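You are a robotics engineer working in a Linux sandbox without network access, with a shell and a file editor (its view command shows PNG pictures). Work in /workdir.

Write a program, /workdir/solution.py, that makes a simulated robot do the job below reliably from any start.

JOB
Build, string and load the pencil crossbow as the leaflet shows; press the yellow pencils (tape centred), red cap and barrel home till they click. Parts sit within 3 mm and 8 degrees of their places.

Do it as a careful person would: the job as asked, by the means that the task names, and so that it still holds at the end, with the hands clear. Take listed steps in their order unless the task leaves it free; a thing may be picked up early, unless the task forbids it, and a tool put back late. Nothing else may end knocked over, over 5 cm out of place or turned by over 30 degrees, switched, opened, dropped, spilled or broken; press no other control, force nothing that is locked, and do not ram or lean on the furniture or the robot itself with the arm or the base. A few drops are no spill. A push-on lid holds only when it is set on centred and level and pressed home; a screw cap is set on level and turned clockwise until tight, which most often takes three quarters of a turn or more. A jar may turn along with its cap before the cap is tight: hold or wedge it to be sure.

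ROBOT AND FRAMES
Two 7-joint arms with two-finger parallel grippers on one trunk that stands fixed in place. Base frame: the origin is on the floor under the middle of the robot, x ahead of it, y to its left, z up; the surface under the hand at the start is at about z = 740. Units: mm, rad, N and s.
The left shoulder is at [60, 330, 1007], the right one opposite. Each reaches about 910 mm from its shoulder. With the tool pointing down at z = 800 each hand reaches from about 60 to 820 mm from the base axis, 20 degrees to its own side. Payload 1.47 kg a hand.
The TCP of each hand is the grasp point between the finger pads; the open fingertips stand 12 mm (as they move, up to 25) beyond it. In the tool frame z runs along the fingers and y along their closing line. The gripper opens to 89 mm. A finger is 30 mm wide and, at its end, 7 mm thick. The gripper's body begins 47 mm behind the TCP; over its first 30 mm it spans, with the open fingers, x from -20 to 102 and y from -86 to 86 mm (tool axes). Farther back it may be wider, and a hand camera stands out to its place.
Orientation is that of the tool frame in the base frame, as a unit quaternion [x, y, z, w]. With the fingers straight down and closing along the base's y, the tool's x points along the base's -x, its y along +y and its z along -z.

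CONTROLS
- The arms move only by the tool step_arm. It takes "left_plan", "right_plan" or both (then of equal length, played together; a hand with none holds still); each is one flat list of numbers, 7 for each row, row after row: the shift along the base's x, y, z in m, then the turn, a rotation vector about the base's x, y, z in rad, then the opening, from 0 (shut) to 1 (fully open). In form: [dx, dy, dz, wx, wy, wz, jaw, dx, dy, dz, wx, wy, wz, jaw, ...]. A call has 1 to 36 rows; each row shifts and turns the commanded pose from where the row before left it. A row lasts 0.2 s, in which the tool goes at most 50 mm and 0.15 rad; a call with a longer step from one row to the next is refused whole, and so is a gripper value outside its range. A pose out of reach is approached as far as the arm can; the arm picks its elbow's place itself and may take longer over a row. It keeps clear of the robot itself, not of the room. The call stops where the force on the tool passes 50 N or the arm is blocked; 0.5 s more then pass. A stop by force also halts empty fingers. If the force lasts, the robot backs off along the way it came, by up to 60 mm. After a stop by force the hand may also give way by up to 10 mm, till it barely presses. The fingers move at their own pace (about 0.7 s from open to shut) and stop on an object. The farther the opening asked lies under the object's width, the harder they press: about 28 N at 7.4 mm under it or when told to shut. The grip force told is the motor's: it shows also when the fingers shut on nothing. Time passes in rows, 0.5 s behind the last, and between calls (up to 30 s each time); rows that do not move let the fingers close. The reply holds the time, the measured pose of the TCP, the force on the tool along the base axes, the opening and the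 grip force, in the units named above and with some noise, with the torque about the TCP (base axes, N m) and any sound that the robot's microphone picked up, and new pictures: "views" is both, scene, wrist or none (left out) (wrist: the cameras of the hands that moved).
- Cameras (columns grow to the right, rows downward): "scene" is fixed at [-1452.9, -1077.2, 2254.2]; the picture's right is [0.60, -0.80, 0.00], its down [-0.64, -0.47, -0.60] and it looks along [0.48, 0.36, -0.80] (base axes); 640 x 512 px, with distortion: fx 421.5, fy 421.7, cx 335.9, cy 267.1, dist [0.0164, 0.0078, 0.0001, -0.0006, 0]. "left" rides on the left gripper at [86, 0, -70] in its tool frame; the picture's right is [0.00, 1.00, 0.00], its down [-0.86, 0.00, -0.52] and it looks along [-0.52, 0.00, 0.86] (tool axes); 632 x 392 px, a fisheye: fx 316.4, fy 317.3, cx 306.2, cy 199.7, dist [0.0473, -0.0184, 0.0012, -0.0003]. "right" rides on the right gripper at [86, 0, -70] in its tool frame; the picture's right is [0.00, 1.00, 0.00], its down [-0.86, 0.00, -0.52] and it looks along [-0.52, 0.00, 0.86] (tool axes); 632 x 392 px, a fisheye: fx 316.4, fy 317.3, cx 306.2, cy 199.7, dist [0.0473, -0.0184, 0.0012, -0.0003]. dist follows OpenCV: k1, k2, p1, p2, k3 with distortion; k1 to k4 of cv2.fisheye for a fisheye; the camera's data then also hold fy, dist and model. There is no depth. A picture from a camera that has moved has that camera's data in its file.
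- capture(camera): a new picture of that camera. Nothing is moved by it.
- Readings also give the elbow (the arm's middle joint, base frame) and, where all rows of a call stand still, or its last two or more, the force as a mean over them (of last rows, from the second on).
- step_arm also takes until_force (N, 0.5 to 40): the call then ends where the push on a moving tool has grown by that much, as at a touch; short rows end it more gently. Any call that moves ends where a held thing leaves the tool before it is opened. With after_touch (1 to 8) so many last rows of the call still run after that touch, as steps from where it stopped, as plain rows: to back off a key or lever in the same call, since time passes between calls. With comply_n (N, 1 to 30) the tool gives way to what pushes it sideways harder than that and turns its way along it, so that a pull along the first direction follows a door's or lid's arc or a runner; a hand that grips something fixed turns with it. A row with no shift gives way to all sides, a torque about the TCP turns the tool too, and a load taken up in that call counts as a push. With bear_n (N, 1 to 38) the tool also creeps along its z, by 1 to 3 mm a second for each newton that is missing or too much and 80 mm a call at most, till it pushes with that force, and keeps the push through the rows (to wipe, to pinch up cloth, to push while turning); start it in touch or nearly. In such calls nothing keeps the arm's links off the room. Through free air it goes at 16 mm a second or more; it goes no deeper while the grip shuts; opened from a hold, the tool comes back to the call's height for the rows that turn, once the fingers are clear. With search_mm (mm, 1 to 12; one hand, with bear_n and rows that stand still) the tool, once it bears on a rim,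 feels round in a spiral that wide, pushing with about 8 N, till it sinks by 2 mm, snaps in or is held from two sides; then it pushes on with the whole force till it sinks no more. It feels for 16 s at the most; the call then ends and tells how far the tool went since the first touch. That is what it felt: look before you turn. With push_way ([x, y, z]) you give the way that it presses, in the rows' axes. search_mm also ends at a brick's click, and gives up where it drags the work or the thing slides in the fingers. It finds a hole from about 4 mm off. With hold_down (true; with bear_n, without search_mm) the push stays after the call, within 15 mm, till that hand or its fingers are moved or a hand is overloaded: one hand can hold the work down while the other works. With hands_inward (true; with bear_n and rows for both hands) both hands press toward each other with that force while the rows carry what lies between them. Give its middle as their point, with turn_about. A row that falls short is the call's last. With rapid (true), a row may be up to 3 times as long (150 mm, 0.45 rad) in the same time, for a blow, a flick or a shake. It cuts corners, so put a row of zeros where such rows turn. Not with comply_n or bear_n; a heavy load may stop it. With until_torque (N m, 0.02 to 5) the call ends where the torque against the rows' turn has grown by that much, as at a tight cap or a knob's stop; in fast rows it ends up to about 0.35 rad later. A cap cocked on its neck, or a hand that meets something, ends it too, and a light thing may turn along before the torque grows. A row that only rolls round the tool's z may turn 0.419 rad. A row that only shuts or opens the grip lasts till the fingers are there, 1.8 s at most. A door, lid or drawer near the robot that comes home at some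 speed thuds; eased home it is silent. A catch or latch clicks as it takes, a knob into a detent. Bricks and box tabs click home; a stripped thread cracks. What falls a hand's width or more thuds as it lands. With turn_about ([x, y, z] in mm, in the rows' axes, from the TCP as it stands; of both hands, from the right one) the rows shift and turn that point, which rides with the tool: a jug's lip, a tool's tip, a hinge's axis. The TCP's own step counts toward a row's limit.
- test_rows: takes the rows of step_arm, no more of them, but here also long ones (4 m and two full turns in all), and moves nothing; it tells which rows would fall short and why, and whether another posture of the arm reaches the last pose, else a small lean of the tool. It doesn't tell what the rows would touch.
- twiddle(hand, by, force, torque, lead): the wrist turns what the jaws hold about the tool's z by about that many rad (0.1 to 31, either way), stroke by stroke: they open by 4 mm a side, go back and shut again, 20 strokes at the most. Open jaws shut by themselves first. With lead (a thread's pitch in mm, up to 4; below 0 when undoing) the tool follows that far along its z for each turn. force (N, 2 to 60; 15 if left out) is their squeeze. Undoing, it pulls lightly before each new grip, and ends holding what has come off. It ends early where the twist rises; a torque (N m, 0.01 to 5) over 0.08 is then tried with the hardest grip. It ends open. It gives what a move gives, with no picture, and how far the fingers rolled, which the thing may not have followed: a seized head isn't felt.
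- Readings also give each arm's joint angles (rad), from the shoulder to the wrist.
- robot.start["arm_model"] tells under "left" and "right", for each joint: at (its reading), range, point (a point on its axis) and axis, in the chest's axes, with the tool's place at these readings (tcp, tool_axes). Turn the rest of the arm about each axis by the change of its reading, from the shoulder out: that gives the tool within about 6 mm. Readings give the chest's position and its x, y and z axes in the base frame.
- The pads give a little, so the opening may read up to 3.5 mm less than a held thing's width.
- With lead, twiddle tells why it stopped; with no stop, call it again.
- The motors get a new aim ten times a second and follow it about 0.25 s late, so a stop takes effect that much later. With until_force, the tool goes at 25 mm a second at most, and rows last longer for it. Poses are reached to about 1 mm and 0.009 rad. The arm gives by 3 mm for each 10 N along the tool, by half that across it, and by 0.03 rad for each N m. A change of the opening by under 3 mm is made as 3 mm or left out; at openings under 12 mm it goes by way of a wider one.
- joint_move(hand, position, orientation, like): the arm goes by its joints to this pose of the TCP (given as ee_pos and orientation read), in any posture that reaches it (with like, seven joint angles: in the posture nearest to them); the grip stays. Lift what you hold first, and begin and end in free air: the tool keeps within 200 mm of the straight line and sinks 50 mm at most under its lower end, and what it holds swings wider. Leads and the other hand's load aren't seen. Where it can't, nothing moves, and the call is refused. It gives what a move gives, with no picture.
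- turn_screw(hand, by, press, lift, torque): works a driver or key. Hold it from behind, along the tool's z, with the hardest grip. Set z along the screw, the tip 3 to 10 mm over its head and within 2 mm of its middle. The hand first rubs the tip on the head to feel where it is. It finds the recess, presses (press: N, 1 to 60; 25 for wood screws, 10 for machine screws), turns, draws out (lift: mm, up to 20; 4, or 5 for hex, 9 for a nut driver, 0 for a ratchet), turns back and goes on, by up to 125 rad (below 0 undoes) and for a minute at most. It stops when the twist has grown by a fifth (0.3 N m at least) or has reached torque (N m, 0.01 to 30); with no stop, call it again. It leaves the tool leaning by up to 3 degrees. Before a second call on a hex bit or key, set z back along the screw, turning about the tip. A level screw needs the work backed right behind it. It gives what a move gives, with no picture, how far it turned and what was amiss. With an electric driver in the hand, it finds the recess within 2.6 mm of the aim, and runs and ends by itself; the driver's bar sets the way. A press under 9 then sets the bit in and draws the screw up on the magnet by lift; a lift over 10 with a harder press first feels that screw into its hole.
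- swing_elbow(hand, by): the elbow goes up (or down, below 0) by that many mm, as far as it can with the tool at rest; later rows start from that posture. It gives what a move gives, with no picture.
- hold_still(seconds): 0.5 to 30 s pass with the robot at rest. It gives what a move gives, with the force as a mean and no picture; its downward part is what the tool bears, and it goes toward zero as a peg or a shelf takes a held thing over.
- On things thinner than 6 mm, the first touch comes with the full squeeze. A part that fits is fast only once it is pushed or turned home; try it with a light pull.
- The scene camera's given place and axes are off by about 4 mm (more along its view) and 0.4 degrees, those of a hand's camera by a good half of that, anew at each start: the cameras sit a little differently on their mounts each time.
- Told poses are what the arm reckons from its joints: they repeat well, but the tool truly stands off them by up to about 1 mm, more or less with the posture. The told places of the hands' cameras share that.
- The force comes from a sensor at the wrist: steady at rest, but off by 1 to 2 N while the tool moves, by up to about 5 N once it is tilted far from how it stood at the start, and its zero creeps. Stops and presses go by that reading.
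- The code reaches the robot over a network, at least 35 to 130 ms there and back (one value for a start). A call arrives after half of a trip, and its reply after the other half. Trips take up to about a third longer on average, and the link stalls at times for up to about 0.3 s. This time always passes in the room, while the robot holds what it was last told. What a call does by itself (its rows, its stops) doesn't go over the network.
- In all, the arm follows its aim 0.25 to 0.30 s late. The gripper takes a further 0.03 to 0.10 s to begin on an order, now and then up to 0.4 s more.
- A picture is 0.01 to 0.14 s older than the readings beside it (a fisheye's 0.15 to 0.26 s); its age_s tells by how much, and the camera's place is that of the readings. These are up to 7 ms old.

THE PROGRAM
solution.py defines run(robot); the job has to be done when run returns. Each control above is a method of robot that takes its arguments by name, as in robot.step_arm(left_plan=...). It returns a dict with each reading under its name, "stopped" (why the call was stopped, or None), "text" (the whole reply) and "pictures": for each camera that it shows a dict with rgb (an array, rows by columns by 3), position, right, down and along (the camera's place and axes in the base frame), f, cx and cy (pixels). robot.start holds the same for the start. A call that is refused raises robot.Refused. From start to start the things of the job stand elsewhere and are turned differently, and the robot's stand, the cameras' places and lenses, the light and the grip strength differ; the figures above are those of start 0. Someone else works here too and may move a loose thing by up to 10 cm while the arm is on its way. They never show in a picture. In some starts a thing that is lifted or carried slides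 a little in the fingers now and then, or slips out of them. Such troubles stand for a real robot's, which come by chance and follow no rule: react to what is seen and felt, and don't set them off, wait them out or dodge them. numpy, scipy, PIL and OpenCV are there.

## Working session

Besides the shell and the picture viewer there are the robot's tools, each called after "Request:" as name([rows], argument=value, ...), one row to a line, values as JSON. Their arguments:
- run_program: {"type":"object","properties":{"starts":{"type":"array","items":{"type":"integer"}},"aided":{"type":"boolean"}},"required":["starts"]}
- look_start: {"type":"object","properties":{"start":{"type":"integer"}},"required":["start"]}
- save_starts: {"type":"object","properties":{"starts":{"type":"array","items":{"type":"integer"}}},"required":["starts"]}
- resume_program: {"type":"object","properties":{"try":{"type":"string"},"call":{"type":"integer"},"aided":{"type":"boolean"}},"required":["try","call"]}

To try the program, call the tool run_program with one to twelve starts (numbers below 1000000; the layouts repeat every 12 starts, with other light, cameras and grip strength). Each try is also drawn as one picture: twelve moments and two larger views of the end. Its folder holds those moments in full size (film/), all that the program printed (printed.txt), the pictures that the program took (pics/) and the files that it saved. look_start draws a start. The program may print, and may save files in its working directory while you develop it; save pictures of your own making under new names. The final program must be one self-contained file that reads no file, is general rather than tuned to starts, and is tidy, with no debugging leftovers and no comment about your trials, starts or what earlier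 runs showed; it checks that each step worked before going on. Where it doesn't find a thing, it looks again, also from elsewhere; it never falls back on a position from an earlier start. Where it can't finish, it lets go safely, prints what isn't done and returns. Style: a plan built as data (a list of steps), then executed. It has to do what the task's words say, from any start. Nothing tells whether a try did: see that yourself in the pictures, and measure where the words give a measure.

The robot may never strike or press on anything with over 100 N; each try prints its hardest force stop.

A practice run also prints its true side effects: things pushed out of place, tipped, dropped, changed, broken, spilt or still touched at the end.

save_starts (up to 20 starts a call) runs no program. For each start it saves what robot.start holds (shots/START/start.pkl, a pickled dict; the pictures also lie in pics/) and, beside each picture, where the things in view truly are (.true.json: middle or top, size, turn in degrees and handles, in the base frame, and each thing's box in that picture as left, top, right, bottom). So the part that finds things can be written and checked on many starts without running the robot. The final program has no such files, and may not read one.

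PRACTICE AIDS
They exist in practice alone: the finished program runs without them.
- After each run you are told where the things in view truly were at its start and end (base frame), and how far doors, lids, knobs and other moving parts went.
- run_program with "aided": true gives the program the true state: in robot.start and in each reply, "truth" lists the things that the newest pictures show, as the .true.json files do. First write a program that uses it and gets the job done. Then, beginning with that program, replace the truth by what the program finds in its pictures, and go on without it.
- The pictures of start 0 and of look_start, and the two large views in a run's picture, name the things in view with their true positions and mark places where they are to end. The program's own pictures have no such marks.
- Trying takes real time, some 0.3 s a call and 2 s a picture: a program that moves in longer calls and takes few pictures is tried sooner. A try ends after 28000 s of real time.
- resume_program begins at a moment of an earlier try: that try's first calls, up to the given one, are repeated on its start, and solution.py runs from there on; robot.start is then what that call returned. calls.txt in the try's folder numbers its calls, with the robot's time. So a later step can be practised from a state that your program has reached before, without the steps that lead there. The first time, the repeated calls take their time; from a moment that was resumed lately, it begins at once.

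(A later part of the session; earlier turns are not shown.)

```bash
cd /workdir && cat src/g_grasp.py
```

```text
# ---------------------------------------------------------------- choosing a grip

# Pairs of faces to grip by: their middle, the axis across them, their distance and their half sizes.
# A part is built in only by the pairs that close along its y.
FACES = {
    "saddle": [((0, 0, 9.75), 1, 28, (14, 0, 9.75))],
    "cap": [((0, 0, 4.6), 1, 34.2, (17.1, 0, 4.6)), ((19.05, 0, 7.55), 0, 72.3, (0, 7.4, 3))],
    "band": [((0, 0, 0), 1, 21.8, (7.1, 0, 6.1)), ((0, 0, 0), 0, 14.2, (0, 10.9, 6.1))],
    "peg": [((0, 0, 0), 1, 21.7, (12.8, 0, 6.1)), ((-8.25, 0, 12.25), 0, 71.9, (0, 4.65, 8.5))],
    "tip": [((0, 0, 0), 1, 23, (11.5, 0, 6.7)), ((0, 0, 0), 0, 23, (0, 11.5, 6.7)), ((5, 0, 0), 2, 13.4, (6, 11.5, 0))],
    "yellow": [((x, 0, 0), 1, 8, (12, 0, 1.5)) for x in (-72, 72, -75, 75, -58, 58, 0)],
    "green": [((x, 0, 0), 1, 8, (12, 0, 1.5)) for x in (15, 8, 22, -50, -72)],
    "barrel": [((x, 0, 0), 1, 8, (12, 0, 1.5)) for x in (0, 3, 25)],
    "dart": [((-19, 0, 0), 1, 3, (12, 0, 1))],
}
# A point that the camera should see ahead of the fingers, and the cost of a grip that hides it
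WATCHED = {"yellow": ((0, 0, 0), 1.5), "dart": ((-75, 0, 0), 5)}
MOST_LEAN = 62
APPROACH = 35.0
RELEASE = 6.0
SQUASH = {"tip": 0.35}  # the share of its width by which a part may give in a grip

Grip = collections.namedtuple("Grip", "tool width cost")
# The poses that a part has to be held in, the last being where it is let go, from at most `drop` above it.
Seat = collections.namedtuple("Seat", "poses hands drop cost")
Choice = collections.namedtuple("Choice", "cost arm part T grip opening seat drop")


@functools.lru_cache(None)
def grips(kind, final):
    """Tool poses in a part's frame. They cost more the less of the faces the pads cover."""
    found = []
    depths = (5, 4, 3.5, 3, 2.3) if kind in RODS else (7, 5.5, 4, 2.5, 1, -0.5, -2, -4)
    sides = (0,) if kind in RODS + ("saddle",) else (0, 3, -3, 6, -6, 10, -10)
    for rank, (centre, axis, width, half) in enumerate(FACES[kind]):
        if final and axis != 1:
            continue
        y, end = np.eye(3)[axis], fingertip(width)
        face = centre + np.unique(grid(1, 1, 1, step=0.25) * half, axis=0)
        for sign, pitch in itertools.product((1, -1), np.arange(0, 360, 7.5)):
            z = apply(turn(y, pitch), EX if axis == 2 else -EZ)
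            base = pose(np.c_[np.cross(sign * y, z), sign * y, z], centre)
            local = apply(inverse(base), face)
            point, unseen = WATCHED.get(kind, (centre, 0))
            unseen *= apply(inverse(base), point)[0] < -20 and final
            for depth, side in itertools.product(depths, sides):
                covered = np.mean((np.abs(local[:, 0] - side) < 14.2) & (local[:, 2] < depth - 1.2))
                if covered > 0.3:
                    cost = 2.5 * (1 - covered) + 0.04 * abs(side) + 0.1 * rank + (5 - depth) / width * (kind in RODS)
                    found.append(Grip(base @ shift(side, 0, depth - end), width, cost + unseen))
    return found


def release_opening(width):
    return max(width + RELEASE, 14.0)


def effort(hand, tools, drop=0.0):
    """How awkward each of many tool poses is for a hand, and how far its last joint is turned in them."""
    lean = np.degrees(np.arccos(np.clip(-tools[:, 2, 2], -1, 1)))
    wrist = tools[:, :3, 3] - WRIST * tools[:, :3, 2] - SHOULDER[hand]
    stretch, roll = np.linalg.norm(wrist, axis=1), wrap(heading(tools[:, :3, 0].T) - heading(wrist.T))
    cost = (lean / 25) ** 2 + (np.maximum(stretch - 660, 0) / 55) ** 2 + ramp(np.abs(roll), 145, 165)
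    lowest = (tools[:, 2, :3] @ palm(30).corners.T).min(1) + tools[:, 2, 3] + drop
    return np.where((lean > MOST_LEAN) | (stretch > REACH) | (lowest < TABLE), np.inf, cost), roll


def choose(cell, part, seats, options, symmetries=None, usable=lambda index: True):
    """The best hand and grip with which to take a part and bring it to one of the seats, or None."""
    tools, widths, costs = (np.array(column) for column in zip(*options))
    poses = [part.T @ S for S in symmetries or SYMMETRIES[part.kind]]
    ranked = []
    for h, hand in enumerate(HANDS):
        for p, T in enumerate(poses):
            taking, roll = effort(hand, T @ tools)
            for failed in cell.spoilt:
                taking += 2 * (np.abs((T @ tools - failed)[:, :3] * [30, 30, 30, 1]).max((1, 2)) < 4)
            index = np.flatnonzero(taking < np.inf)
            for s, seat in enumerate(seats):
                if hand in seat.hands:
                    placing, last_roll = effort(hand, seat.poses[-1] @ tools[index], seat.drop)
                    turning = np.abs(last_roll - roll[index]) / (120 if part.kind == "tip" else 400)
                    total = costs[index] + taking[index] + 1.5 * placing + turning + seat.cost
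                    ranked.append(np.c_[total, np.tile([h, p, s], (len(index), 1)), index][total < np.inf])
    ranked = np.vstack(ranked + [np.zeros((0, 5))])

    @functools.lru_cache(None)
    def take(h, p, g):
        """The further cost of the opening and the room at the part, and that opening."""
        arm, T = cell.arms[HANDS[h]], raised(poses[p] @ tools[g], 1.5 * (part.kind in RODS))
        best = None
        for extra, play in ((0, 11), (0.3, 7), (0.8, 4.5)):
            opening = min(max(widths[g] + play, 14), FULL_OPENING)
            room = cell.room(arm, T, opening, 3, alone=True)
            if room > 1 and all(cell.room(arm, T @ shift(z=-back), opening, 3, alone=True) > 1 for back in (12, 24, APPROACH)):
                best = min(best or (np.inf,), (extra + 0.3 * (3 - room), opening))
            if room >= 3:
                break
        if best and cell.room(arm, T, widths[g], 3, without=[part], alone=True) > 1.6 * (part.kind in RODS):
            if all(arm.chain.posture(U) is not None for U in (T, T @ shift(z=-APPROACH))):
                return best
        return None

    @functools.lru_cache(None)
    def put(h, s, g):
        """The further cost of the drop and the room at the seat, and that drop."""
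        arm, held = cell.arms[HANDS[h]], [T @ tools[g] for T in seats[s].poses]
        for drop in np.arange(0, seats[s].drop + 0.1):
            room = 3
            for T in held[::-1]:
                room = cell.room(arm, raised(T, drop), release_opening(widths[g]), room, without=[part], alone=True) if room > 0 else room
            if room > (0.3 if drop else 1):
                if all(arm.chain.posture(T) is not None for T in held + [raised(held[0], 30)]):
                    return 0.25 * drop + 0.3 * (3 - room) * (drop == 0), drop
                break
        return None

    best = None
    for cost, *indices in ranked[np.argsort(ranked[:, 0])]:
        if best and cost > best.cost - 0.05 or put.cache_info().currsize > 2500:
            break
        h, p, s, g = map(int, indices)
        if take(h, p, g) and put(h, s, g):
            cost += take(h, p, g)[0] + put(h, s, g)[0]
            if (best is None or cost < best.cost) and usable(s):
                best = Choice(cost, cell.arms[HANDS[h]], part, poses[p], options[g], take(h, p, g)[1], seats[s], put(h, s, g)[1])
    log("   choose", part.kind, len(options), len(ranked), take.cache_info().currsize, put.cache_info().currsize, DESCRIBE(best))
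    return best


# ---------------------------------------------------------------- taking and letting go

def last_look(cell, arm, part, T):
    """How far sideways a part lies from the pose at which it is about to be gripped."""
    view, screens = arm.look(), cell.bodies([part])
    seen, rod = Part(part.kind, T, (1, 1, 1, 0.003, 0.003, 0.003)), part.kind in RODS
    align(seen, [view], apply(pose(T[:3, :3]), grid(0, 4, 0)) if rod else grid(4, 4, 0), screens, most=None)
    for _ in range(2):
        fit([seen], [view], (3, 2, 1.5), screens, settle=False)
        ray = seen.middle() - view.eye()
        seen.T = shift(*ray * (T - seen.T)[2, 3] / ray[2]) @ seen.T
    offset = (seen.T - T)[:3, 3]
    log("   last look", rel(T, seen.T), round(seen.score, 2), round(part.score, 2))
    if seen.score < 0.5 * part.score or np.linalg.norm(offset) > 5:
        raise Failure(f"the {part.kind} is not where it was")
    return offset - rod * T[:3, 0] * (offset @ T[:3, 0])


def pick(cell, choice, lift=30):
    """Grips a part, after a last look at it, and lifts it."""
    arm, part, grip = choice.arm, choice.part, choice.grip
    cell.travel(arm, choice.T @ grip.tool @ shift(z=-APPROACH), choice.opening)
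    target = shift(*last_look(cell, arm, part, choice.T)) @ choice.T @ grip.tool
    if not arm.move(target @ shift(z=-9), mm=5, until_force=3):
        arm.move(target, mm=1.5, until_force=3, rest=1)
    short = inverse(target) @ arm.tool()
    if short[2, 3] > -2.2:
        arm.settle(target @ shift(z=min(short[2, 3], 0) * bool(arm.rig.reply["stopped"])), 0.35)
        arm.set_jaw(0)
    log("   picked", rel(target, arm.tool()), "opening", arm.opening(), "width", grip.width, "force", arm.force())
    play = min(2.5, grip.width / 2)
    if arm.jaw or not -max(play, SQUASH.get(part.kind, 0) * grip.width) < arm.opening() - grip.width < play:
        cell.spoilt.append(target)
        arm.set_jaw(choice.opening)
        arm.move(target @ shift(z=-APPROACH), mm=10)
        raise Failure(f"the fingers did not get hold of the {part.kind}")
    miss = (inverse(arm.tool()) @ target)[:3, 3]
    arm.load, arm.width = Part(part.kind, shift(miss[0], 0, miss[2]) @ inverse(grip.tool), hand=arm.hand), grip.width
    cell.loose.remove(part)
    if lift:
        start = arm.tool()
        stopped = arm.move(raised(start, 12), mm=3, until_force=6)
        cell.check_load(arm)
        if stopped and arm.tool()[2, 3] < start[2, 3] + 8:
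            arm.move(start, mm=3)
            let_go(cell, arm)
            raise Failure(f"the {part.kind} is stuck")
        arm.lift(lift - 12)
        cell.check_load(arm)


def let_go(cell, arm):
    """Opens the fingers a little and draws them up. Gives the part, where it was left."""
    cell.check_load(arm)
    part, arm.load = Part(arm.load.kind, arm.tool() @ arm.load.T), None
    cell.loose.append(part)
    arm.set_jaw(release_opening(arm.width))
    arm.lift(APPROACH)
    return part


def holding(arm, T):
    """The tool pose that puts the load at a pose."""
    return T @ inverse(arm.load.T)


def carry_over(cell, arm, T):
    """Brings the load to a pose from above."""
    target = holding(arm, T)
    cell.travel(arm, lifted(arm.hand, target, target[2, 3] + 25))
    arm.move(target, mm=9, rest=2)
    cell.check_load(arm)


def sight_load(cell, arm):
    """Finds the jig, and how the load sits in the fingers, in one picture. Gives that view."""
    view, load = arm.look(), arm.load
    if not cell.refit("jig", [view], [load]) and not cell.refit("jig", [view], [load], reach=12):
        raise Failure("the jig is not where it was")
    steady = Part(load.kind, load.T, (0.8, 0.15, 0.25, 0.002, 0.004, 0.002), arm.hand)
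    if load.kind not in RODS:
        align(steady, [view], grid(2, 0, 0, step=0.25), most=None)
    fit([steady], [view], (3, 2, 1.5), settle=False)
    pivot, slid = shift(z=fingertip(arm.width) - 5), []
    for pitch in (0, 5, -5, 11, -11, 18, -18, 26, -26):
        slid.append(Part(load.kind, pivot @ turn(EY, pitch) @ inverse(pivot) @ load.T, (3, 0.15, 1.5, 0.002, 0.05, 0.002), arm.hand))
        slid[-1].agreement = align(slid[-1], [view], grid(10, 0, 8) + [0, 0, 3], most=None)
    slid = [fit([part], [view], (4, 3, 2, 1.5), settle=False) for part in sorted(slid, key=lambda part: -part.agreement)[:3]]
    for part in slid:
        distance, degrees = apart(pivot, part.T @ inverse(load.T) @ pivot)
        part.merit = part.score - 0.015 * distance - 0.005 * degrees
    slid = max(slid, key=lambda part: part.merit)
    log("   in hand", rel(load.T, steady.T), round(steady.score, 2), "slid", rel(load.T, slid.T), round(slid.score, 2), TRUTH(Part(load.kind, arm.tool() @ steady.T)))
    best = slid if slid.merit > steady.score + 0.09 else steady
    if best.score < (0.24 if load.kind in RODS else 0.9 * LEAST_SCORE[load.kind]):
        raise Failure(f"the {load.kind} does not sit in the fingers as it should")
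    arm.load = best
    return view


def lower(cell, arm, T, below=1.0):
    """Sets the load down gently at a pose, or on whatever it meets before."""
    target = holding(arm, T)
    if not arm.move(raised(target, 7), mm=3, until_force=4):
        arm.settle(raised(target, 7))
        arm.move(raised(target, -below), mm=1, until_force=2)
    log("   lowered", rel(T, arm.tool() @ arm.load.T), arm.rig.reply["stopped"] and "touch")
    cell.check_load(arm)


# ---------------------------------------------------------------- setting a part down to take it anew

def free_places(cell, part):
    """Two places on the tray with room around them, the better first."""
    tray = cell.furniture["tray"]
    places = apply(tray.T, grid(60, 90, 0, step=15) + [0, 0, BOARD])
    things = [apply(b.T, b.shape.skin) for b in cell.loose if b is not part]
    things = np.vstack(things + [apply(tray.T, np.vstack(tray.shape.pieces[1:]))])
    room = np.linalg.norm(places[:, None, :2] - things[:, :2], axis=2).min(1)
    stretch = np.linalg.norm(places[:, None, :2] - [s[:2] for s in SHOULDER.values()], axis=2).max(1)
    places = places[np.argsort(0.1 * stretch - np.minimum(room, 80))]
    return [places[0], next(place for place in places if np.linalg.norm(place - places[0]) > 70)]


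def resting_on(kind, R, place):
    """The pose of a part that touches a level top, with its middle over a place."""
    R = pose(R[:3, :3])
    return shift(*place - np.r_[apply(R, SHAPES[kind].centre)[:2], apply(R, SHAPES[kind].corners)[:, 2].min()]) @ R


def staging_seats(cell, part):
    """Seats from which a part could be taken better: upright, about to fall upright, or at least nearer to upright."""
    tilt = min(angle(part.T[:3, :3] @ S[:3, 2], EZ) for S in SYMMETRIES[part.kind])
    stands = [(np.eye(4), 0)] + [(turn(axis, a), 1 + (a / 14) ** 2) for axis in (EX, EY) for a in (-27, -14, 14, 27) if tilt > 40]
    stands += [(R, 25) for R in resting_attitudes(part.kind) if 40 < angle(R[:3, 2], EZ) < tilt - 30 and part.kind not in RODS]
    seats = []
    for (rank, place), (R, cost), yaw in itertools.product(enumerate(free_places(cell, part)), stands, range(0, 360, 30)):
        T = resting_on(part.kind, turn(EZ, yaw) @ R, place)
        if clearance(Part(part.kind, raised(T, 4)), cell.bodies([part]), 3) >= 3:
            seats.append(Seat([T], HANDS, 0, cost + 0.3 * rank))
    return seats


def set_down(cell, arm, T):
    carry_over(cell, arm, raised(T, 15))
    lower(cell, arm, T, 3)
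    return let_go(cell, arm)


def restage(cell, part, seat):
    """Moves a part to where it can be taken for its seat."""
    @functools.lru_cache(None)
    def leads_on(index):
        T = seats[index].poses[0]
        if seats[index].cost > 20:
            return True
        foot = np.r_[apply(T, part.shape.centre)[:2], Part(part.kind, T).heights()[0]]
        staged = Part(part.kind, resting_on(part.kind, turn(EZ, heading(T[:3, 0])), foot))
        cell.loose[cell.loose.index(part)] = staged
        onward = choose(cell, staged, [seat], grips(part.kind, True))
        cell.loose[cell.loose.index(staged)] = part
        return onward is not None and onward.cost < 5

    seats = staging_seats(cell, part)
    choice = choose(cell, part, seats, grips(part.kind, False), usable=leads_on)
    if choice is None:
        cell.misses += 1
        raise Failure(f"the {part.kind} can't be gripped as it lies")
    pick(cell, choice)
    return set_down(cell, choice.arm, choice.seat.poses[0])


def fetch(cell, part, seat):
    """Takes a loose part with a grip that suits its seat, setting it down on the way if need be."""
    for attempt in range(5):
        choice = choose(cell, part, [seat], grips(part.kind, True))
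        if choice and (choice.cost < 6 + 2 * attempt or part.kind == "tip"):
            pick(cell, choice)
            return choice
        if part.kind == "tip":
            break
        part = cell.locate(part.kind, seat.hands, restage(cell, part, seat).middle())
    raise Failure(f"no grip on the {part.kind} suits its seat")


# ---------------------------------------------------------------- the tips and their string
#
# A string that is pinched against a tip's side ends up wound round the bow. So a tip is only taken for building in
# where it stands with the string running straight out between the fingers.

RING = np.array([-5.45, 0, 18.8])
STRING = 150.0  # from ring to ring when it is straight but not stretched
HANG = 170.0  # from the ring of a held tip down to the foot of the one that hangs from it
LANDING, WAITING = (-78, -58, JIG_TOP), (-133, -63, JIG_TOP)  # where the second tip stands on the jig, at first and turned


def twin(cell, part):
    other = next((other for other in cell.bodies([part]) if other.kind == "tip"), None)
    if other is None:
        raise Failure("the other tip was not found")
    return other


def upright(part):
    return angle(part.T[:3, 2], EZ) < 20


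def ring_at(R, point):
    """The pose of a tip whose ring is at a point."""
    return pose(R[:3, :3], point - R[:3, :3] @ RING)


def string_way(part, other):
    """The heading of the straight line to the other tip, counted from a tip's mouth."""
    return heading(apply(inverse(part.T) @ other.T, RING) - RING)


def arc(centre, bearings, slope, length):
    """Points round a centre, from bearing to bearing, at a slope above it."""
    legs = [np.linspace(a, a + wrap(b - a), 2 + int(abs(wrap(b - a)) / 25)) for a, b in zip(bearings, bearings[1:])]
    return [centre + apply(turn(EZ, b) @ turn(EY, -slope), [length, 0, 0]) for b in np.concatenate(legs)]


def carry_slowly(cell, arm, poses):
    """Carries the load through poses along straight legs, so that the string is led."""
    path = [lifted(arm.hand, holding(arm, T), 0) for T in poses[:-1]] + [holding(arm, poses[-1])]
    if not cell.follow(arm, path, 4, mm=14, rad=0.09):
        turned = lifted(arm.hand, pose(path[0][:3, :3], arm.tool()[:3, 3]), arm.tool()[2, 3] + 20)
        joints = arm.chain.posture(turned)
        if joints is None or not arm.swing(turned, joints) or not cell.follow(arm, path, 2, mm=14, rad=0.09):
            raise Failure("the string can't be led that way")


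def lead(cell, arm, bearings, slope, T):
    """Leads the held tip round the mounted one to a pose, facing it, with the string straight and above the work."""
    anchor = apply(twin(cell, arm.load).T, RING)
    bearings = [heading(apply(arm.tool() @ arm.load.T, RING) - anchor)] + [heading(cell.jig()[:3, 0]) + b for b in bearings]
    carry_slowly(cell, arm, [ring_at(turn(EZ, heading(anchor - p)), p) for p in arc(anchor, bearings, slope, STRING - 3)] + [T])


def stand_twin(cell, arm, R, place):
    """Lets the loose tip hang from the held one, which rights it and frees its string, and stands it on a place."""
    other, held = twin(cell, arm.load), arm.tool() @ arm.load.T
    ring, high = apply(other.T, RING), TABLE + 95 + HANG
    rising = [np.r_[apply(held, RING)[:2], max(ring[2] + 75, held[2, 3] + 25)], ring + 120 * EZ, np.r_[ring[:2], high]]
    rising += 20 * unit((place - ring) * [1, 1, 0])
    above = lifted(arm.hand, holding(arm, ring_at(R, np.r_[place[:2], high])), 0) @ arm.load.T
    carry_slowly(cell, arm, [ring_at(held, point) for point in rising] + [above])
    other.T = ring_at(np.eye(4), place + 25.5 * EZ)
    arm.play(arm.still(12))
    arm.move(holding(arm, ring_at(R, place + (HANG - 25) * EZ)), mm=6, rest=2)
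    cell.check_load(arm)
    return other


def spread_out(cell, arm, R, place):
    """Lays the held tip down well away from the loose one, however short that one hangs."""
    way = unit(arm.tool()[:3, 0] * [1, 1, 0])
    T = resting_on("tip", R, place - 70 * way)
    carry_slowly(cell, arm, [ring_at(R, place + 50 * way + HANG * EZ), raised(T, 40)])
    lower(cell, arm, T, 3)
    twin(cell, let_go(cell, arm)).T = resting_on("tip", np.eye(4), place + 20 * way)
    cell.combed = None


def comb(cell, arm):
    """Stands the loose tip on the tray, and lays the held one down behind its shut end."""
    R, place = arm.tool() @ arm.load.T, apply(cell.furniture["tray"].T, [0, 0, BOARD])
    other, yaw, views = stand_twin(cell, arm, R, place), stance(arm.tool())[6], []
    for bearings in ((yaw - 60, yaw - 60), (yaw - 60, yaw + 60)):
        carry_slowly(cell, arm, [ring_at(R, point) for point in arc(apply(other.T, RING), bearings, 62, 120)])
        views.append(arm.look())
    found = cell.make_out(other, views, 45)
    log("   stood", found and (found.middle() - place, round(angle(found.T[:3, 2], EZ)), round(heading(found.T[:3, 0])), round(found.score, 2), TRUTH(found)))
    if found is None or not upright(found) or found.heights()[0] > place[2] + 5:
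        return spread_out(cell, arm, R, place)
    other.T, behind = found.T, heading(found.T[:3, 0]) + 172
    ring = apply(other.T, RING)
    T = resting_on("tip", R, np.r_[arc(ring, (behind, behind), 0, 95)[0][:2], place[2]])
    points = arc(ring, (yaw + 60, behind), 62, 125) + arc(ring, (behind, behind), 35, 122)
    carry_slowly(cell, arm, [ring_at(R, point) for point in points] + [raised(T, 40)])
    lower(cell, arm, T, 3)
    let_go(cell, arm)
    cell.combed = other.middle()


def waiting_pose(cell, part):
    """The second tip's pose on the jig, facing the mounted one."""
    place = apply(cell.jig(), WAITING)
    return resting_on("tip", turn(EZ, heading(apply(twin(cell, part).T, RING) - place)), place)


def set_waiting(cell, arm):
    """Stands the second tip on the jig, having drawn the string off the shut end of the first."""
    T = waiting_pose(cell, arm.load)
    lead(cell, arm, (190, 171), 30, raised(T, 15))
    lower(cell, arm, T, 3)
    cell.combed = let_go(cell, arm).middle()


def pin_grips(part, other):
    """Grips on an upright tip's pin, with which it can be turned while its string passes under the fingertips."""
    grasp = shift(RING[0], 0, 14) @ turn(EZ, string_way(part, other))
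    leans = [(0, 0)] + [(toward, 10) for toward in range(0, 360, 60)]
    return [Grip(grasp @ leaning(yaw, *lean) @ shift(z=-fingertip(6)), 6.2, abs(np.sin(np.radians(yaw))))
            for yaw in range(0, 360, 15) for lean in leans]


def take_by_pin(cell, part):
    choice = choose(cell, part, [Seat([waiting_pose(cell, part)], HANDS, 0, 0)], pin_grips(part, twin(cell, part)))
    if choice:
        pick(cell, choice, 55)
    return choice and choice.arm


def take_anyhow(cell, parts):
    """Takes whichever of the loose tips is the easier to hold over the tray as it lies, if possible clear of its string."""
    place, choices = apply(cell.furniture["tray"].T, [0, 0, BOARD + 25]), []
    for part, other in (parts, parts[::-1]):
        string = unit(apply(inverse(part.T) @ other.T, RING) - RING)
        # A finger across the mouth squashes the tip, and may drive the string through its wall.
        options = [grip._replace(cost=grip.cost + 1 + abs(grip.tool[:3, 1] @ string) + 3 * abs(grip.tool[0, 1]))
                   for grip in grips("tip", False)]
        options += pin_grips(part, other) * bool(upright(part))
        choices.append(choose(cell, part, [Seat([resting_on("tip", part.T, place)], HANDS, 0, 0)], options))
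    choice = min(filter(None, choices), key=lambda c: c.cost, default=None)
    if choice is None:
        cell.misses += 1
        raise Failure("neither tip can be gripped as it lies")
    pick(cell, choice)
    return choice.arm
```

```bash
cd /workdir && cat src/h_steps.py
```

```text
# ---------------------------------------------------------------- the crossbow as the leaflet shows it

# Each part's kind and its pose on the jig
SEATS = {
    "saddle": ("saddle", shift(0, 0, 48)),
    "first yellow pencil": ("yellow", shift(4.2, 0, 56.6) @ turn(EZ, 90)),
    "second yellow pencil": ("yellow", shift(-4.2, 0, 56.6) @ turn(EZ, 90)),
    "first green pencil": ("green", shift(-64, 4.2, 63.8)),
    "second green pencil": ("green", shift(-64, -4.2, 63.8)),
    "cap": ("cap", shift(0, 0, 62.1)),
    "right band": ("band", shift(0, -53.8, 56.6) @ turn(EZ, 90)),
    "left band": ("band", shift(0, 53.8, 56.6) @ turn(EZ, -90)),
    "peg": ("peg", shift(-141.5, 0, 63.8)),
    "barrel": ("barrel", shift(49.5, 0, 75.6)),
    "right tip": ("tip", shift(0, -79.3, 56.6) @ turn(EZ, 90)),
    "left tip": ("tip", shift(0, 79.3, 56.6) @ turn(EZ, -90)),
    "dart": ("dart", shift(89.5, 0, 75.6)),
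}

# How a part slides on: along or against its x, how far from its seat it meets its guides, where and how high
# it can be rested on them to feel their height, where the hand stops, the guides' kind, and the hands that can do it
Thread = collections.namedtuple("Thread", "sign entry rest rise stop guides hands")
THREADS = {
    "band": Thread(1, 40.8, 24, 9.56, 0, "yellow", ("right",)),
    "tip": Thread(1, 19.7, 6, 10.16, -1.5, "yellow", ("right",)),
    "peg": Thread(1, 22.7, 6, 9.56, -1.5, "green", ("left",)),
    "dart": Thread(-1, 79.7, 75, 5.4, 39, "barrel", HANDS),
}
# Where the fingertips press, on the jig, the heading of their closing line, their opening and the first force tried
Press = collections.namedtuple("Press", "point across opening force")
PRESSES = {
    "first yellow pencil": Press((0, 0, 60.8), 90, 38, 12),
    "second yellow pencil": Press((-14, 0, 60.8), 90, 38, 19),
    "cap": Press((-2.5, 0, 72.5), 0, 0, 27),
    "barrel": Press((32, 0, 79.6), 0, 0, 23),
}
# The parts that still lie unclipped when a part is laid on or beside them
UNDER = {
    "first yellow pencil": ("saddle",),
    "second green pencil": ("first green pencil",),
    "cap": ("first green pencil", "second green pencil"),
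}
ON_EDGE = 0.62  # a six-sided pencil that seems to lie higher by more than this does not lie on a flat side


def goal(cell, name):
    return cell.jig() @ SEATS[name][1]


def matched(part, T):
    """A part's pose, taken by that one of its symmetries which is nearest to another pose."""
    return min((part.T @ S for S in SYMMETRIES[part.kind]), key=lambda U: apart(U, T)[1])


def misplacement(part, T):
    """A part's offset from a pose in that pose's axes, and the angle between them."""
    U = matched(part, T)
    degrees = angle(U[:3, 0], T[:3, 0]) if part.kind in RODS else apart(U, T)[1]
    return apply(inverse(T), U[:3, 3]), degrees


def lined_up(part, T):
    """Whether a part has at most to be pushed along its x to be at a pose."""
    offset, degrees = misplacement(part, T)
    slides = part.kind in RODS or part.kind in THREADS
    return (abs(offset[0]) < (50 if slides else 2) and np.hypot(offset[1], 0.7 * offset[2]) < 2.2
            and degrees < (6 if part.kind in THREADS else 4))


def in_place(part, T, within=2.6):
    return lined_up(part, T) and abs(misplacement(part, T)[0][0]) < within


def engaged(part, T):
    """Whether a part is on the rods that guide it to a pose."""
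    thread, offset = THREADS[part.kind], apply(inverse(T), part.spot()[:3, 3]) - anchor(part.kind)
    return np.linalg.norm(offset[1:]) < thread.rise - 1.5 and -15 < -thread.sign * offset[0] < thread.entry


def adopt(cell, name, part):
    """Counts a loose part as built in, for the time being."""
    cell.loose.remove(part)
    cell.built[name], cell.unverified = Part(part.kind, matched(part, goal(cell, name))), name


def disown(cell, name):
    """Counts a part as loose again."""
    cell.loose.append(cell.built.pop(name))
    return cell.loose[-1]


def examine(cell, arm, name):
    """Finds a part that was built in, at its seat or some way off it along its x. Gives it as it was seen, or None."""
    part = cell.built[name]
    views = cell.inspect(arm, goal(cell, name)[:3, 3], ROD_VIEWS if part.kind in ("yellow", "green") else CHECK_VIEWS)
    if not cell.refit("jig", views):
        raise Failure("the jig is not where it was")
    T, screens = goal(cell, name), cell.bodies([part])
    spread = (3, 1, 1, 0.001 if part.kind in RODS else 0.03, 0.03, 0.03)
    fits = [Part(part.kind, T @ shift(along), spread) for along in (0, misplacement(part, T)[0][0])]
    sweep(fits[1], views, 45 if part.kind in RODS else 10, screens)
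    align(fits[1], views, apply(pose(T[:3, :3]), grid(2, 2, 2)), screens, most=None)
    along = misplacement(fits[1], T)[0][0]
    fits += [Part(part.kind, shift(*-along * T[:3, 0]) @ fits[1].T, spread)] * bool(abs(along) > 2.5)
    fits = [judge(fit([seen], views, (4, 3, 2, 1.5), screens, settle=False), views, screens) for seen in fits]
    seen = max(fits, key=lambda seen: seen.merit - 0.01 * min(abs(misplacement(seen, T)[0][0]), 5))
    log("   verify", name, rel(T, seen.T), [round(float(p.score), 2) for p in fits], [round(float(p.merit), 2) for p in fits], TRUTH(seen))
    if not seen.convincing():
        cell.misses += 1
        return None
    part.T = T @ shift(*misplacement(seen, T)[0][:2]) if lined_up(seen, T) else seen.T
    return seen


def verify(cell, arm, name):
    """Looks whether a part sits in its place, and pushes it there if it has only to go along its x."""
    kind = SEATS[name][0]
    for pushes in range(3):
        seen, T = examine(cell, arm, name), goal(cell, name)
        if not seen:
            break
        if not lined_up(seen, T):
            if kind in THREADS and cell.attempt and engaged(seen, T):
                take_off(cell, name)
            break
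        within = (1.5 if kind in ("green", "band") else 2.1) + 0.55 * pushes + 0.3 * cell.attempt
        if kind == "yellow" and not pushes and misplacement(seen, T)[0][2] > ON_EDGE and in_place(seen, T, 4):
            arm = shove(cell, name, T @ shift(9))  # sliding to and fro lets it roll onto a side
        elif in_place(seen, T, min(within, 2.6)):
            cell.unverified = None
            return
        elif pushes < 2:
            arm = shove(cell, name, T) if kind in RODS else readjust(cell, name)
    raise Failure(f"the {name} is not in its place")


# ---------------------------------------------------------------- working with shut fingers

def upright_hand(cell, frames, opening, without):
    """The handiest arm, and its tool poses pointing down at some level frames, either way round, free and in reach."""
    options = []
    for arm, flip in itertools.product(cell.arms.values(), (0, 180)):
        poses = [T @ turn(EZ, flip) @ DOWN for T in frames]
        if all(cell.room(arm, T, opening, 2, without=without, alone=True) > 0.5 and arm.chain.posture(T) is not None for T in poses):
            distance, degrees = apart(arm.tool(), poses[0])
            options.append((effort(arm.hand, np.array(poses))[0].max() + distance / 400 + degrees / 400, arm, poses))
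    if not options:
        raise Failure("no hand can get there")
    return min(options, key=lambda option: option[0])[1:]


def shove(cell, name, T):
    """Pushes a rod by its end, with the fingers' edge, along its x to a pose. Gives the arm that did it."""
    part = cell.built[name]
    distance = misplacement(part, T)[0][0]
    end = part.shape.centre[0] + np.sign(distance) * (part.shape.half[0] + (15 if part.kind == "dart" else 16))
    height = fingertip(0) - (8 if part.kind == "dart" else 3)
    aside = 0 if part.kind in ("dart", "barrel") else 5 * np.sign(apply(inverse(T), cell.jig()[:3, 3])[1])
    frames = [T @ shift(end + distance + 5 * np.sign(distance), -aside, height + up) for up in (30, 0)] + [T @ shift(end, -aside, height)]
    arm, (above, start, finish) = upright_hand(cell, frames, 0, [part])
    cell.travel(arm, above, 0)
    if not arm.move(start, mm=4, until_force=2):
        arm.settle(start)
        back = shift(*T[:3, 0] * np.sign(distance) * 4)
        if abs(distance) < 4 or any(not arm.move(back @ finish, mm=2, until_force=3) for _ in range(4)):
            arm.move(finish, mm=0.6, until_force=2, rest=2)
        log("   shoved", rel(finish, arm.tool()), arm.rig.reply["stopped"] and "touch", arm.force())
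        arm.move(back @ arm.tool())
        part.T = T
    arm.lift(APPROACH)
    return arm


def hold_jig(cell, worker, tools):
    """Has the other hand hold the jig down, clear of the worker in all its poses."""
    arm, options = cell.rig.other(worker), []
    in_way = [Body(shape, T) for T in tools for shape in hand_shapes(30)]
    links = worker.chain.links(worker.joints())
    for spot, lean, yaw in itertools.product(lattice((-150, -120, -75, 52), (-68, -50, 50, 68)), (0, 15, 30, 40), range(0, 360, 45)):
        point = apply(cell.jig(), [*spot, JIG_TOP])
        away, inset = point - tools[-1][:3, 3], min(spot[0] + 165, 75 - spot[0]) + 87.5 - abs(spot[1])
        for toward in (heading(-away), arm.bearing(point))[:1 + bool(lean)]:
            R = leaning(yaw, toward, lean)
            T = shift(*point - np.r_[apply(R, [0, 0, fingertip(0)])[:2], apply(R, fingers(0).corners)[:, 2].min()]) @ R
            cost = 0.5 * effort(arm.hand, T[None])[0][0] + (250 / np.linalg.norm(away)) ** 2 + 70 / inset
            options.append((cost + 4 * sum(np.linalg.norm(T[:3, 3] - failed[:3, 3]) < 40 for failed in cell.spoilt), T))
    best = np.inf, None
    for cost, T in sorted(options, key=lambda option: option[0]):
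        if cost >= best[0]:
            break
        room = min(clearance(Body(shape, U), in_way, 60) for U in (raised(T, 30), raised(T, 70)) for shape in hand_shapes(0)[2:])
        cost += ((60 - room) / 15) ** 2
        way_down = (cell.room(arm, raised(T, up), 0, 9, without=[cell.furniture["jig"]] * (up < 9), alone=True) for up in (-2, 9, 25, 50))
        if room > 15 and cost < best[0] and all(free > 8 for free in way_down):
            postures = [arm.chain.posture(raised(T, up)) for up in (0, 110)]
            if all(joints is not None for joints in postures):
                cost += (max(190 - np.linalg.norm(arm.chain.links(postures[0])[:, None] - links, axis=2).min(), 0) / 25) ** 2
                cost += 3 * ramp(postures[0][3], 2.85, 3.0) + 2 * (postures[0][5] < 0)
                best = min(best, (cost, T), key=lambda option: option[0])
    T = best[1]
    if T is None:
        raise Failure("there is no room to hold the jig")
    log("   hold", round(best[0], 1), apply(inverse(cell.jig()) @ T, [0, 0, 24.6]), stance(T))
    cell.holder = arm
    cell.spoilt.append(T)
    cell.travel(arm, raised(T, 30), 0)
    arm.move(raised(T, 5), mm=5, until_force=3)
    if not arm.move(raised(T, -5), mm=1, until_force=3):
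        raise Failure("the holding hand did not find the jig")
    # Pushing straight down, the arm would also push the jig away from its shoulder.
    way = unit(0.55 * unit((SHOULDER[arm.hand] - T[:3, 3]) * [1, 1, 0]) - EZ)
    arm.play(arm.still(8), bear_n=min(24 + 3 * cell.attempt, 33), hold_down=True, push_way=way.tolist())
    cell.spoilt.pop()
    log("   held", rel(T, arm.tool()), arm.force())


def free_jig(cell):
    arm = cell.holder
    if arm:
        arm.lift(45)
        cell.park(arm)
        cell.holder = None


# ---------------------------------------------------------------- the steps

def open_seat(cell, name):
    """The seat of a part that is laid in from above. A rod may be dropped the last few millimetres."""
    return Seat([goal(cell, name)], HANDS, 11 * (SEATS[name][0] in RODS), 0)


def nestle(cell, arm, T):
    """Lowers the load into a seat, trying a little to each side where it lands on the rim. Gives how high it stays."""
    def height():
        return (arm.tool() - holding(arm, T))[2, 3]

    axes = unit(arm.tool()[:3, :2].T * [1, 1, 0])
    for aside in ((0, 0), (1, 0), (-1, 0), (2, 0), (-2, 0), (0, 1), (0, -1)):
        if any(aside):
            arm.lift(4)
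        seat = shift(*aside @ axes) @ T
        lower(cell, arm, seat)
        if 2.5 < height() < 5.5 and arm.load.kind not in RODS:
            arm.move(holding(arm, raised(seat, 1)), mm=0.6, until_force=4)
            log("   pushed on", height(), arm.force())
        if height() < 3.3:
            break
    return height()


def supported(cell, arm, name):
    """Whether the unclipped parts under a part are in their places. Those that are not count as loose again."""
    for below in UNDER.get(name, ()):
        if below in cell.built and not (examine(cell, arm, below) and in_place(cell.built[below], goal(cell, below), 6)):
            disown(cell, below)
    return all(below in cell.built for below in UNDER.get(name, ()))


def lay(cell, name):
    """Lays a part into its seat from above. After a mishap, what belongs under it is put right first."""
    kind = SEATS[name][0]
    part = cell.locate(kind, HANDS, goal(cell, name)[:3, 3])
    arm = cell.handiest(part.middle())
    if cell.attempt and not supported(cell, arm, name):
        if gap(part, Part(kind, goal(cell, name)), 15) < 15:
            restage(cell, part, open_seat(cell, name))
        for below in [below for below in UNDER[name] if below not in cell.built]:
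            lay(cell, below)
        part = cell.locate(kind, HANDS, goal(cell, name)[:3, 3])
    if not lined_up(part, goal(cell, name)) or cell.attempt == 4:
        choice = fetch(cell, part, open_seat(cell, name))
        arm = choice.arm
        carry_over(cell, arm, raised(goal(cell, name), max(choice.drop + 12, 18)))
        sight_load(cell, arm)
        T = raised(goal(cell, name), choice.drop)
        if cell.room(arm, raised(holding(arm, T), 3), arm.width) < 0 or not arm.reaches([holding(arm, T)]):
            raise Failure(f"the {name} has slid too far in the fingers")
        cell.clicks = cell.rig.clicks
        if nestle(cell, arm, T) > 3.5 + cell.attempt:
            raise Failure(f"the {name} does not go down into its seat")
        part = let_go(cell, arm)
        part.T = goal(cell, name)
    adopt(cell, name, part)
    verify(cell, arm, name)
    if not supported(cell, arm, name):
        disown(cell, name)
        raise Failure(f"what belongs under the {name} has moved")


def push_home(cell, name):
    """Presses on a part with the fingertips, harder and harder until it clicks. Gives the arm that did it."""
    point, across, opening, force = PRESSES[name]
    aside, clicks = (inverse(cell.jig()) @ cell.built[name].T - SEATS[name][1])[0, 3], cell.rig.clicks
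    top = cell.jig() @ shift(*point) @ shift(aside, 0, fingertip(opening))
    frames = [raised(top, up) @ turn(EZ, across + 90) for up in (22, 4)]
    arm, (above, near) = upright_hand(cell, frames, opening, [])
    cell.travel(arm, above, opening)
    if not arm.move(near, mm=5, until_force=3):
        arm.settle(near)
        arm.move(raised(near, -9), mm=1, until_force=3)
    for push in np.minimum(force + np.array([0, 7, 14]), 38):
< truncated lines 302-326 >
...(cell, push_home(cell, name), name) or not lined_up(cell.built[name], goal(cell, name)):
            raise Failure(f"the {name} has come undone")
    cell.rig.undone = 0


def out_from(T, thread, distance, up=0.0):
    """The pose of a part that is still some way from its seat on its guides."""
    return raised(T @ shift(-thread.sign * distance), up)


def on_guides(cell, name, thread, view, screens):
    """A part's seat, moved sideways and turned onto the rods that guide it as the view shows them."""
    known = [part for part in cell.built.values() if part.kind == thread.guides]
    guides = [Part(part.kind, part.T, (1, 0.4, 0.02, 1e-4, 1e-4, 0.004)) for part in known]
    fit(guides, [view], (3, 2, 1.5), cell.bodies(known) + screens, settle=False)
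    local = np.array([inverse(goal(cell, name)) @ guide.T for guide in guides])
    slopes = local[:, 1, 0] / local[:, 0, 0]
    aside = np.mean(local[:, 1, 3] - slopes * local[:, 0, 3])
    log("   guides", round(aside, 2), np.degrees(slopes), [round(float(g.score), 2) for g in guides])
    return goal(cell, name) @ shift(y=aside) @ turn(EZ, np.degrees(slopes.mean()))


def slide(cell, arm, T, thread):
    """Pushes the load along its guides step by step, giving way sideways. Gives how far it stays from its seat."""
    rest, axes = arm.feel(), T[:3, :3] * [thread.sign, 1, 1]
    for _ in range(60):
        cell.check_load(arm)
        short, aside, _ = (T - arm.tool() @ arm.load.T)[:3, 3] @ axes
        force = (arm.force() - rest) @ axes
        log("      slide", rel(T, arm.tool() @ arm.load.T), "F", force, "M", arm.read("ft_torque") @ axes)
        entering = short > thread.entry - 4
        most = 2.5 if thread.sign < 0 else 5 if short < 1.5 else (5 if entering else 9) + 4 * min(cell.attempt, 3)
        if short < thread.stop + 0.3 or -force[0] > most or abs(aside) > 3.5:
            break
        step = 1.0 if entering or short < 2.5 else min(4, 1 + (thread.entry - short) / 6, short - 1.6)
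        give = np.where(np.abs(force[1:]) > 0.4, force[1:] * [0.12, 0.2], 0)
        arm.play([arm.row(np.r_[axes @ [min(step, short - thread.stop), *give], 0, 0, 0])] + arm.still(3))
    return short


def finish_slide(cell, arm, name, thread):
    """Makes up for what the jig has given way."""
    for _ in range(2):
        if thread.sign < 0 or not cell.refit("jig", [arm.look()], [arm.load], reach=6):
            break
        T = goal(cell, name)
        if (T - arm.tool() @ arm.load.T)[:3, 3] @ T[:3, 0] < 0.8:
            break
        slide(cell, arm, T, thread)


def enter(cell, arm, name, thread):
    """Feels the guides' height with the load, then slides it onto them."""
    view = sight_load(cell, arm)
    T = on_guides(cell, name, thread, view, [arm.load])
    resting = out_from(T, thread, thread.rest, thread.rise)
    if min(cell.room(arm, holding(arm, U), arm.width) for U in (resting, out_from(T, thread, thread.stop))) < -0.5:
        raise Failure(f"the {name} has slid too far in the fingers")
    arm.settle(holding(arm, raised(resting, 4)))
    touched = arm.move(holding(arm, raised(resting, -5)), mm=0.5, until_force=1 if thread.sign < 0 else 1.5)
    cell.check_load(arm)
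    felt = (resting - arm.tool() @ arm.load.T)[2, 3]
    log("   touch", rel(resting, arm.tool() @ arm.load.T), bool(touched))
    if not touched:
        raise Failure(f"the {name} did not meet its guides")
    arm.load.T = arm.load.T @ shift(z=felt)
    arm.lift(3)
    arm.move(holding(arm, out_from(T, thread, thread.entry + 4, thread.rise + 3)), mm=8)
    for aside, up in ((0, 0), (0, 0.7), (0, -0.7), (0.8, 0), (-0.8, 0), (0, 1.4), (0, -1.4), (1.5, 0), (-1.5, 0)):
        start = holding(arm, out_from(T, thread, thread.entry + 3, up) @ shift(y=aside))
        arm.move(start, mm=6, until_force=4)
        arm.settle(start, 0.15)
        depth = thread.entry - slide(cell, arm, T, thread)
        if depth > 13:
            return finish_slide(cell, arm, name, thread)
        log("   jammed", aside, up)
        arm.move(shift(*-(5 + max(depth, 0)) * thread.sign * T[:3, 0]) @ arm.tool(), mm=3, rest=1)
        if depth > 4.5:
            break
    arm.lift(APPROACH)
    raise Failure(f"the {name} does not go on")


def stations(cell, name):
    """The poses of a part resting on its guides, before their ends, and where the hand leaves it."""
    thread = THREADS[SEATS[name][0]]
    return [out_from(goal(cell, name), thread, *at) for at in ((thread.rest, thread.rise), (thread.entry + 4, 0), (max(thread.stop, 0), 0))]


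def mount(cell, name, part, bring=None):
    """Takes a loose part, has it brought to the jig, and slides it onto its guides. Gives the arm that did it."""
    thread, poses = THREADS[part.kind], stations(cell, name)
    if engaged(part, goal(cell, name)):
        adopt(cell, name, part)
        return cell.handiest(part.middle(), thread.hands)
    arm = fetch(cell, part, Seat(poses, thread.hands, 0, 0)).arm
    if bring:
        bring(arm, raised(poses[0], 9))
    else:
        carry_over(cell, arm, raised(poses[0], 9))
    if thread.sign > 0:
        hold_jig(cell, arm, [holding(arm, T) for T in [raised(poses[2], APPROACH)] + poses[1:]])
    enter(cell, arm, name, thread)
    adopt(cell, name, let_go(cell, arm))
    free_jig(cell)
    return arm


def grip_on_guides(cell, name):
    """Grips a sleeve where it sits on its pencils, and has the jig held."""
    part, T = disown(cell, name), goal(cell, name)
    thread = THREADS[part.kind]
    part.T = out_from(T, thread, -misplacement(part, T)[0][0])
    poses = [part.T] + stations(cell, name)[1:]
    choice = choose(cell, part, [Seat(poses, thread.hands, 0, 0)], grips(part.kind, True), [np.eye(4)])
    if choice is None:
        raise Failure(f"the {name} can't be gripped where it sits")
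    pick(cell, choice, lift=0)
    hold_jig(cell, choice.arm, [U @ choice.grip.tool for U in [raised(T, APPROACH)] + poses])
    return choice.arm


def readjust(cell, name):
    """Slides a sleeve along its pencils into its place. Gives the arm that did it."""
    arm, T = grip_on_guides(cell, name), goal(cell, name)
    if apply(inverse(T) @ arm.tool(), arm.load.T[:3, 3])[0] < 0:
        slide(cell, arm, T, THREADS[arm.load.kind])
        finish_slide(cell, arm, name, THREADS[arm.load.kind])
    else:
        arm.move(holding(arm, T), mm=1, until_force=8, rest=2)
    adopt(cell, name, let_go(cell, arm))
    free_jig(cell)
    return arm


def thread_on(cell, name):
    """Slides a band or the peg onto its pair of pencils while the other hand holds the jig."""
    kind = SEATS[name][0]
    verify(cell, mount(cell, name, cell.locate(kind, THREADS[kind].hands, goal(cell, name)[:3, 3])), name)


def ready(cell, part, way):
    """Whether a tip stands where it was left, with its string leaving it that way."""
    left_there = cell.combed is not None and np.linalg.norm(part.middle() - cell.combed) < 15
    return left_there and upright(part) and abs(wrap(string_way(part, twin(cell, part)) - way)) < 28


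def straighten(cell, name):
    """Gets a tip to stand with its string running straight from its shut end. Gives that tip, or one that is on the bow."""
    for _ in range(4):
        part = cell.locate("tip", HANDS, goal(cell, name)[:3, 3] if cell.combed is None else cell.combed)
        if engaged(part, goal(cell, name)):
            return part
        other = cell.locate("tip", HANDS, part.middle(), besides=part)
        if ready(cell, part, 172):
            return part
        comb(cell, take_anyhow(cell, [part, other]))
    raise Failure("the tips did not come to stand with their string straight")


def first_tip(cell, name):
    """Slides one tip onto the bow, and leaves the other standing on the jig."""
    def bring(arm, T):
        stand_twin(cell, arm, T, apply(cell.jig(), LANDING))
        carry_slowly(cell, arm, [pose(T[:3, :3], apply(cell.jig(), [-40, -95, 125])), T])

    part, cell.combed = straighten(cell, name), None
    verify(cell, mount(cell, name, part, bring), name)


def take_off(cell, name):
    """Draws a part off its guides again, and sets it down."""
    arm = grip_on_guides(cell, name)
    arm.move(holding(arm, stations(cell, name)[1]), mm=2, until_force=15)
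    arm.lift(APPROACH, until_force=6)
    free_jig(cell)
    cell.combed = None
    empty_hands(cell)


def second_tip(cell, name):
    """Turns the waiting tip to face the first, and slides it onto the bow. Where it has fallen, the stringing begins anew."""
    for _ in range(4):
        if "right tip" not in cell.built:
            first_tip(cell, "right tip")
        part = cell.locate("tip", HANDS, goal(cell, name)[:3, 3])
        if engaged(part, goal(cell, name)) or ready(cell, part, 0):
            cell.combed = None
            return verify(cell, mount(cell, name, part, lambda arm, T: lead(cell, arm, (97,), 22, T)), name)
        arm = upright(part) and take_by_pin(cell, part)
        set_waiting(cell, arm) if arm else take_off(cell, "right tip")
    raise Failure("the second tip did not come to face the first")


def string_shows(cell, view):
    """How clearly the string stands out from the red cap, on the straight line from tip to tip."""
    line = np.linspace(*[apply(cell.built[name].T, RING) for name in ("right tip", "left tip")], 85)[37:48]
    across = np.arange(-5, 5.1, 0.25)[:, None, None] * cell.jig()[:3, 0]
    red = sample(colour_map(view, "red"), view.project(line + across)).mean(1)
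    log("      string", red[::2].round(1))
    return min(red[:8].max(), red[-8:].max()) - red[8:-8].min()


def check_string(cell, name):
    """Looks whether the string runs straight. If it is caught somewhere, the second tip comes off to be put on anew."""
    if name not in cell.built:
        second_tip(cell, name)
    middle = apply(cell.jig(), [0, 0, 72])
    for _ in range(3):
        views = cell.inspect(cell.handiest(middle, ("right",)), middle, CHECK_VIEWS)
        if not cell.refit("jig", views):
            raise Failure("the jig is not where it was")
        if max(string_shows(cell, view) for view in views) > 0.25:
            return
        cell.misses += 1
    take_off(cell, name)
    raise Failure("the string does not run straight")


def load(cell, name):
    """Slides the dart's shaft into the barrel, and pushes its head home."""
    arm = mount(cell, name, cell.locate("dart", HANDS, goal(cell, name)[:3, 3]))
    if misplacement(cell.built[name], goal(cell, name))[0][0] > 2:
        arm = shove(cell, name, goal(cell, name))
    verify(cell, arm, name)


def confirm(cell, name):
    """Looks at a sleeve once more, and slides it back if later work has moved it. A tip in its way comes off for that."""
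    tip = {"right band": "right tip", "left band": "left tip"}.get(name)
    for needed in filter(None, (name, tip)):
        if needed not in cell.built:
            {"right tip": first_tip, "left tip": second_tip}.get(needed, thread_on)(cell, needed)
    arm = cell.handiest(goal(cell, name)[:3, 3], ("right",))
    for _ in range(2):
        if not examine(cell, arm, name):
            raise Failure(f"the {name} was not made out")
        if in_place(cell.built[name], goal(cell, name)):
            return
        cell.misses += 1
    if tip:
        take_off(cell, tip)
    verify(cell, arm, name)
    raise Failure(f"the {name} had moved out of its place")


PLAN = [
    (lay, "saddle"),
    (lay, "first yellow pencil"), (press, "first yellow pencil"),
    (lay, "second yellow pencil"), (press, "second yellow pencil"),
    (lay, "first green pencil"), (lay, "second green pencil"),
    (lay, "cap"), (press, "cap"),
    (thread_on, "right band"), (thread_on, "left band"),
    (thread_on, "peg"),
    (straighten, "right tip"),
    (lay, "barrel"), (press, "barrel"),
    (first_tip, "right tip"), (confirm, "right band"),
    (second_tip, "left tip"), (confirm, "left band"), (check_string, "left tip"),
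    (load, "dart"),
    (confirm, "right tip"), (confirm, "peg"),
]
ATTEMPTS = 7


# ---------------------------------------------------------------- carrying out the plan

def put_away(cell, arm):
    """Sets the load down where it can be taken again."""
    if arm.load.kind == "tip":
        return comb(cell, arm) if twin(cell, arm.load) in cell.loose else set_waiting(cell, arm)
    R = arm.tool() @ arm.load.T
    poses = [resting_on(arm.load.kind, turn(EZ, yaw) @ R, place) for place in free_places(cell, arm.load)
             for yaw in (0, 45, -45, 90, -90, 135, -135, 180)]
    poses = [T for T in poses if arm.chain.posture(holding(arm, T)) is not None] or poses
    set_down(cell, arm, max(poses, key=lambda T: round(cell.room(arm, holding(arm, raised(T, 6)), arm.width + RELEASE, 5, arm.load))))


def empty_hands(cell):
    """Lets go of the jig, and sets down what a hand still holds: at worst, on whatever is under it."""
    for arm in cell.arms.values():
        held = arm.load and arm.load.kind in THREADS and Part(arm.load.kind, arm.tool() @ arm.load.T)
        if held and any(engaged(held, goal(cell, name)) for name, (kind, _) in SEATS.items() if kind == held.kind):
            let_go(cell, arm)
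    free_jig(cell)
    for arm in cell.arms.values():
        try:
            cell.check_load(arm)
            if arm.load:
                arm.lift(25, until_force=6)
                put_away(cell, arm)
        except Failure:
            if arm.load:
                arm.move(raised(arm.tool(), TABLE + fingertip(arm.width) - arm.tool()[2, 3]), mm=4, until_force=2)
                let_go(cell, arm)


def perform(cell, action, name):
    """Tries a step until it has worked. Gives the last trouble if it never did."""
    trouble, cell.misses = None, 0
    for cell.attempt in range(ATTEMPTS):
        try:
            log("STEP", action.__name__, name, cell.attempt, cell.rig.reply["clock"])
            empty_hands(cell)
            if not cell.surveys or cell.attempt in (3, 5) or "jig" in str(trouble):
                cell.survey()
            refasten(cell)
            action(cell, name)
            return None
        except (Failure, cell.rig.robot.Refused) as failure:
            log("FAILURE", failure, WHERE())
            trouble = failure
            if cell.unverified in cell.built:
                disown(cell, cell.unverified)
    return trouble


def stand_back(cell):
    for finish in (empty_hands, lambda c: c.park(c.arms["left"]), lambda c: c.park(c.arms["right"])):
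        try:
            finish(cell)
        except (Failure, cell.rig.robot.Refused) as failure:
            print("While standing back:", failure)


def run(robot):
    cell = Cell(robot, [kind for kind, _ in SEATS.values()])
    for number, (action, name) in enumerate(PLAN):
        trouble = perform(cell, action, name)
        if trouble:
            print(f"Stopped because {trouble}. Not done:", "; ".join(f"{a.__name__} {n}" for a, n in PLAN[number:]))
            break
    else:
        print("The crossbow is built, strung and loaded.")
    stand_back(cell)
```

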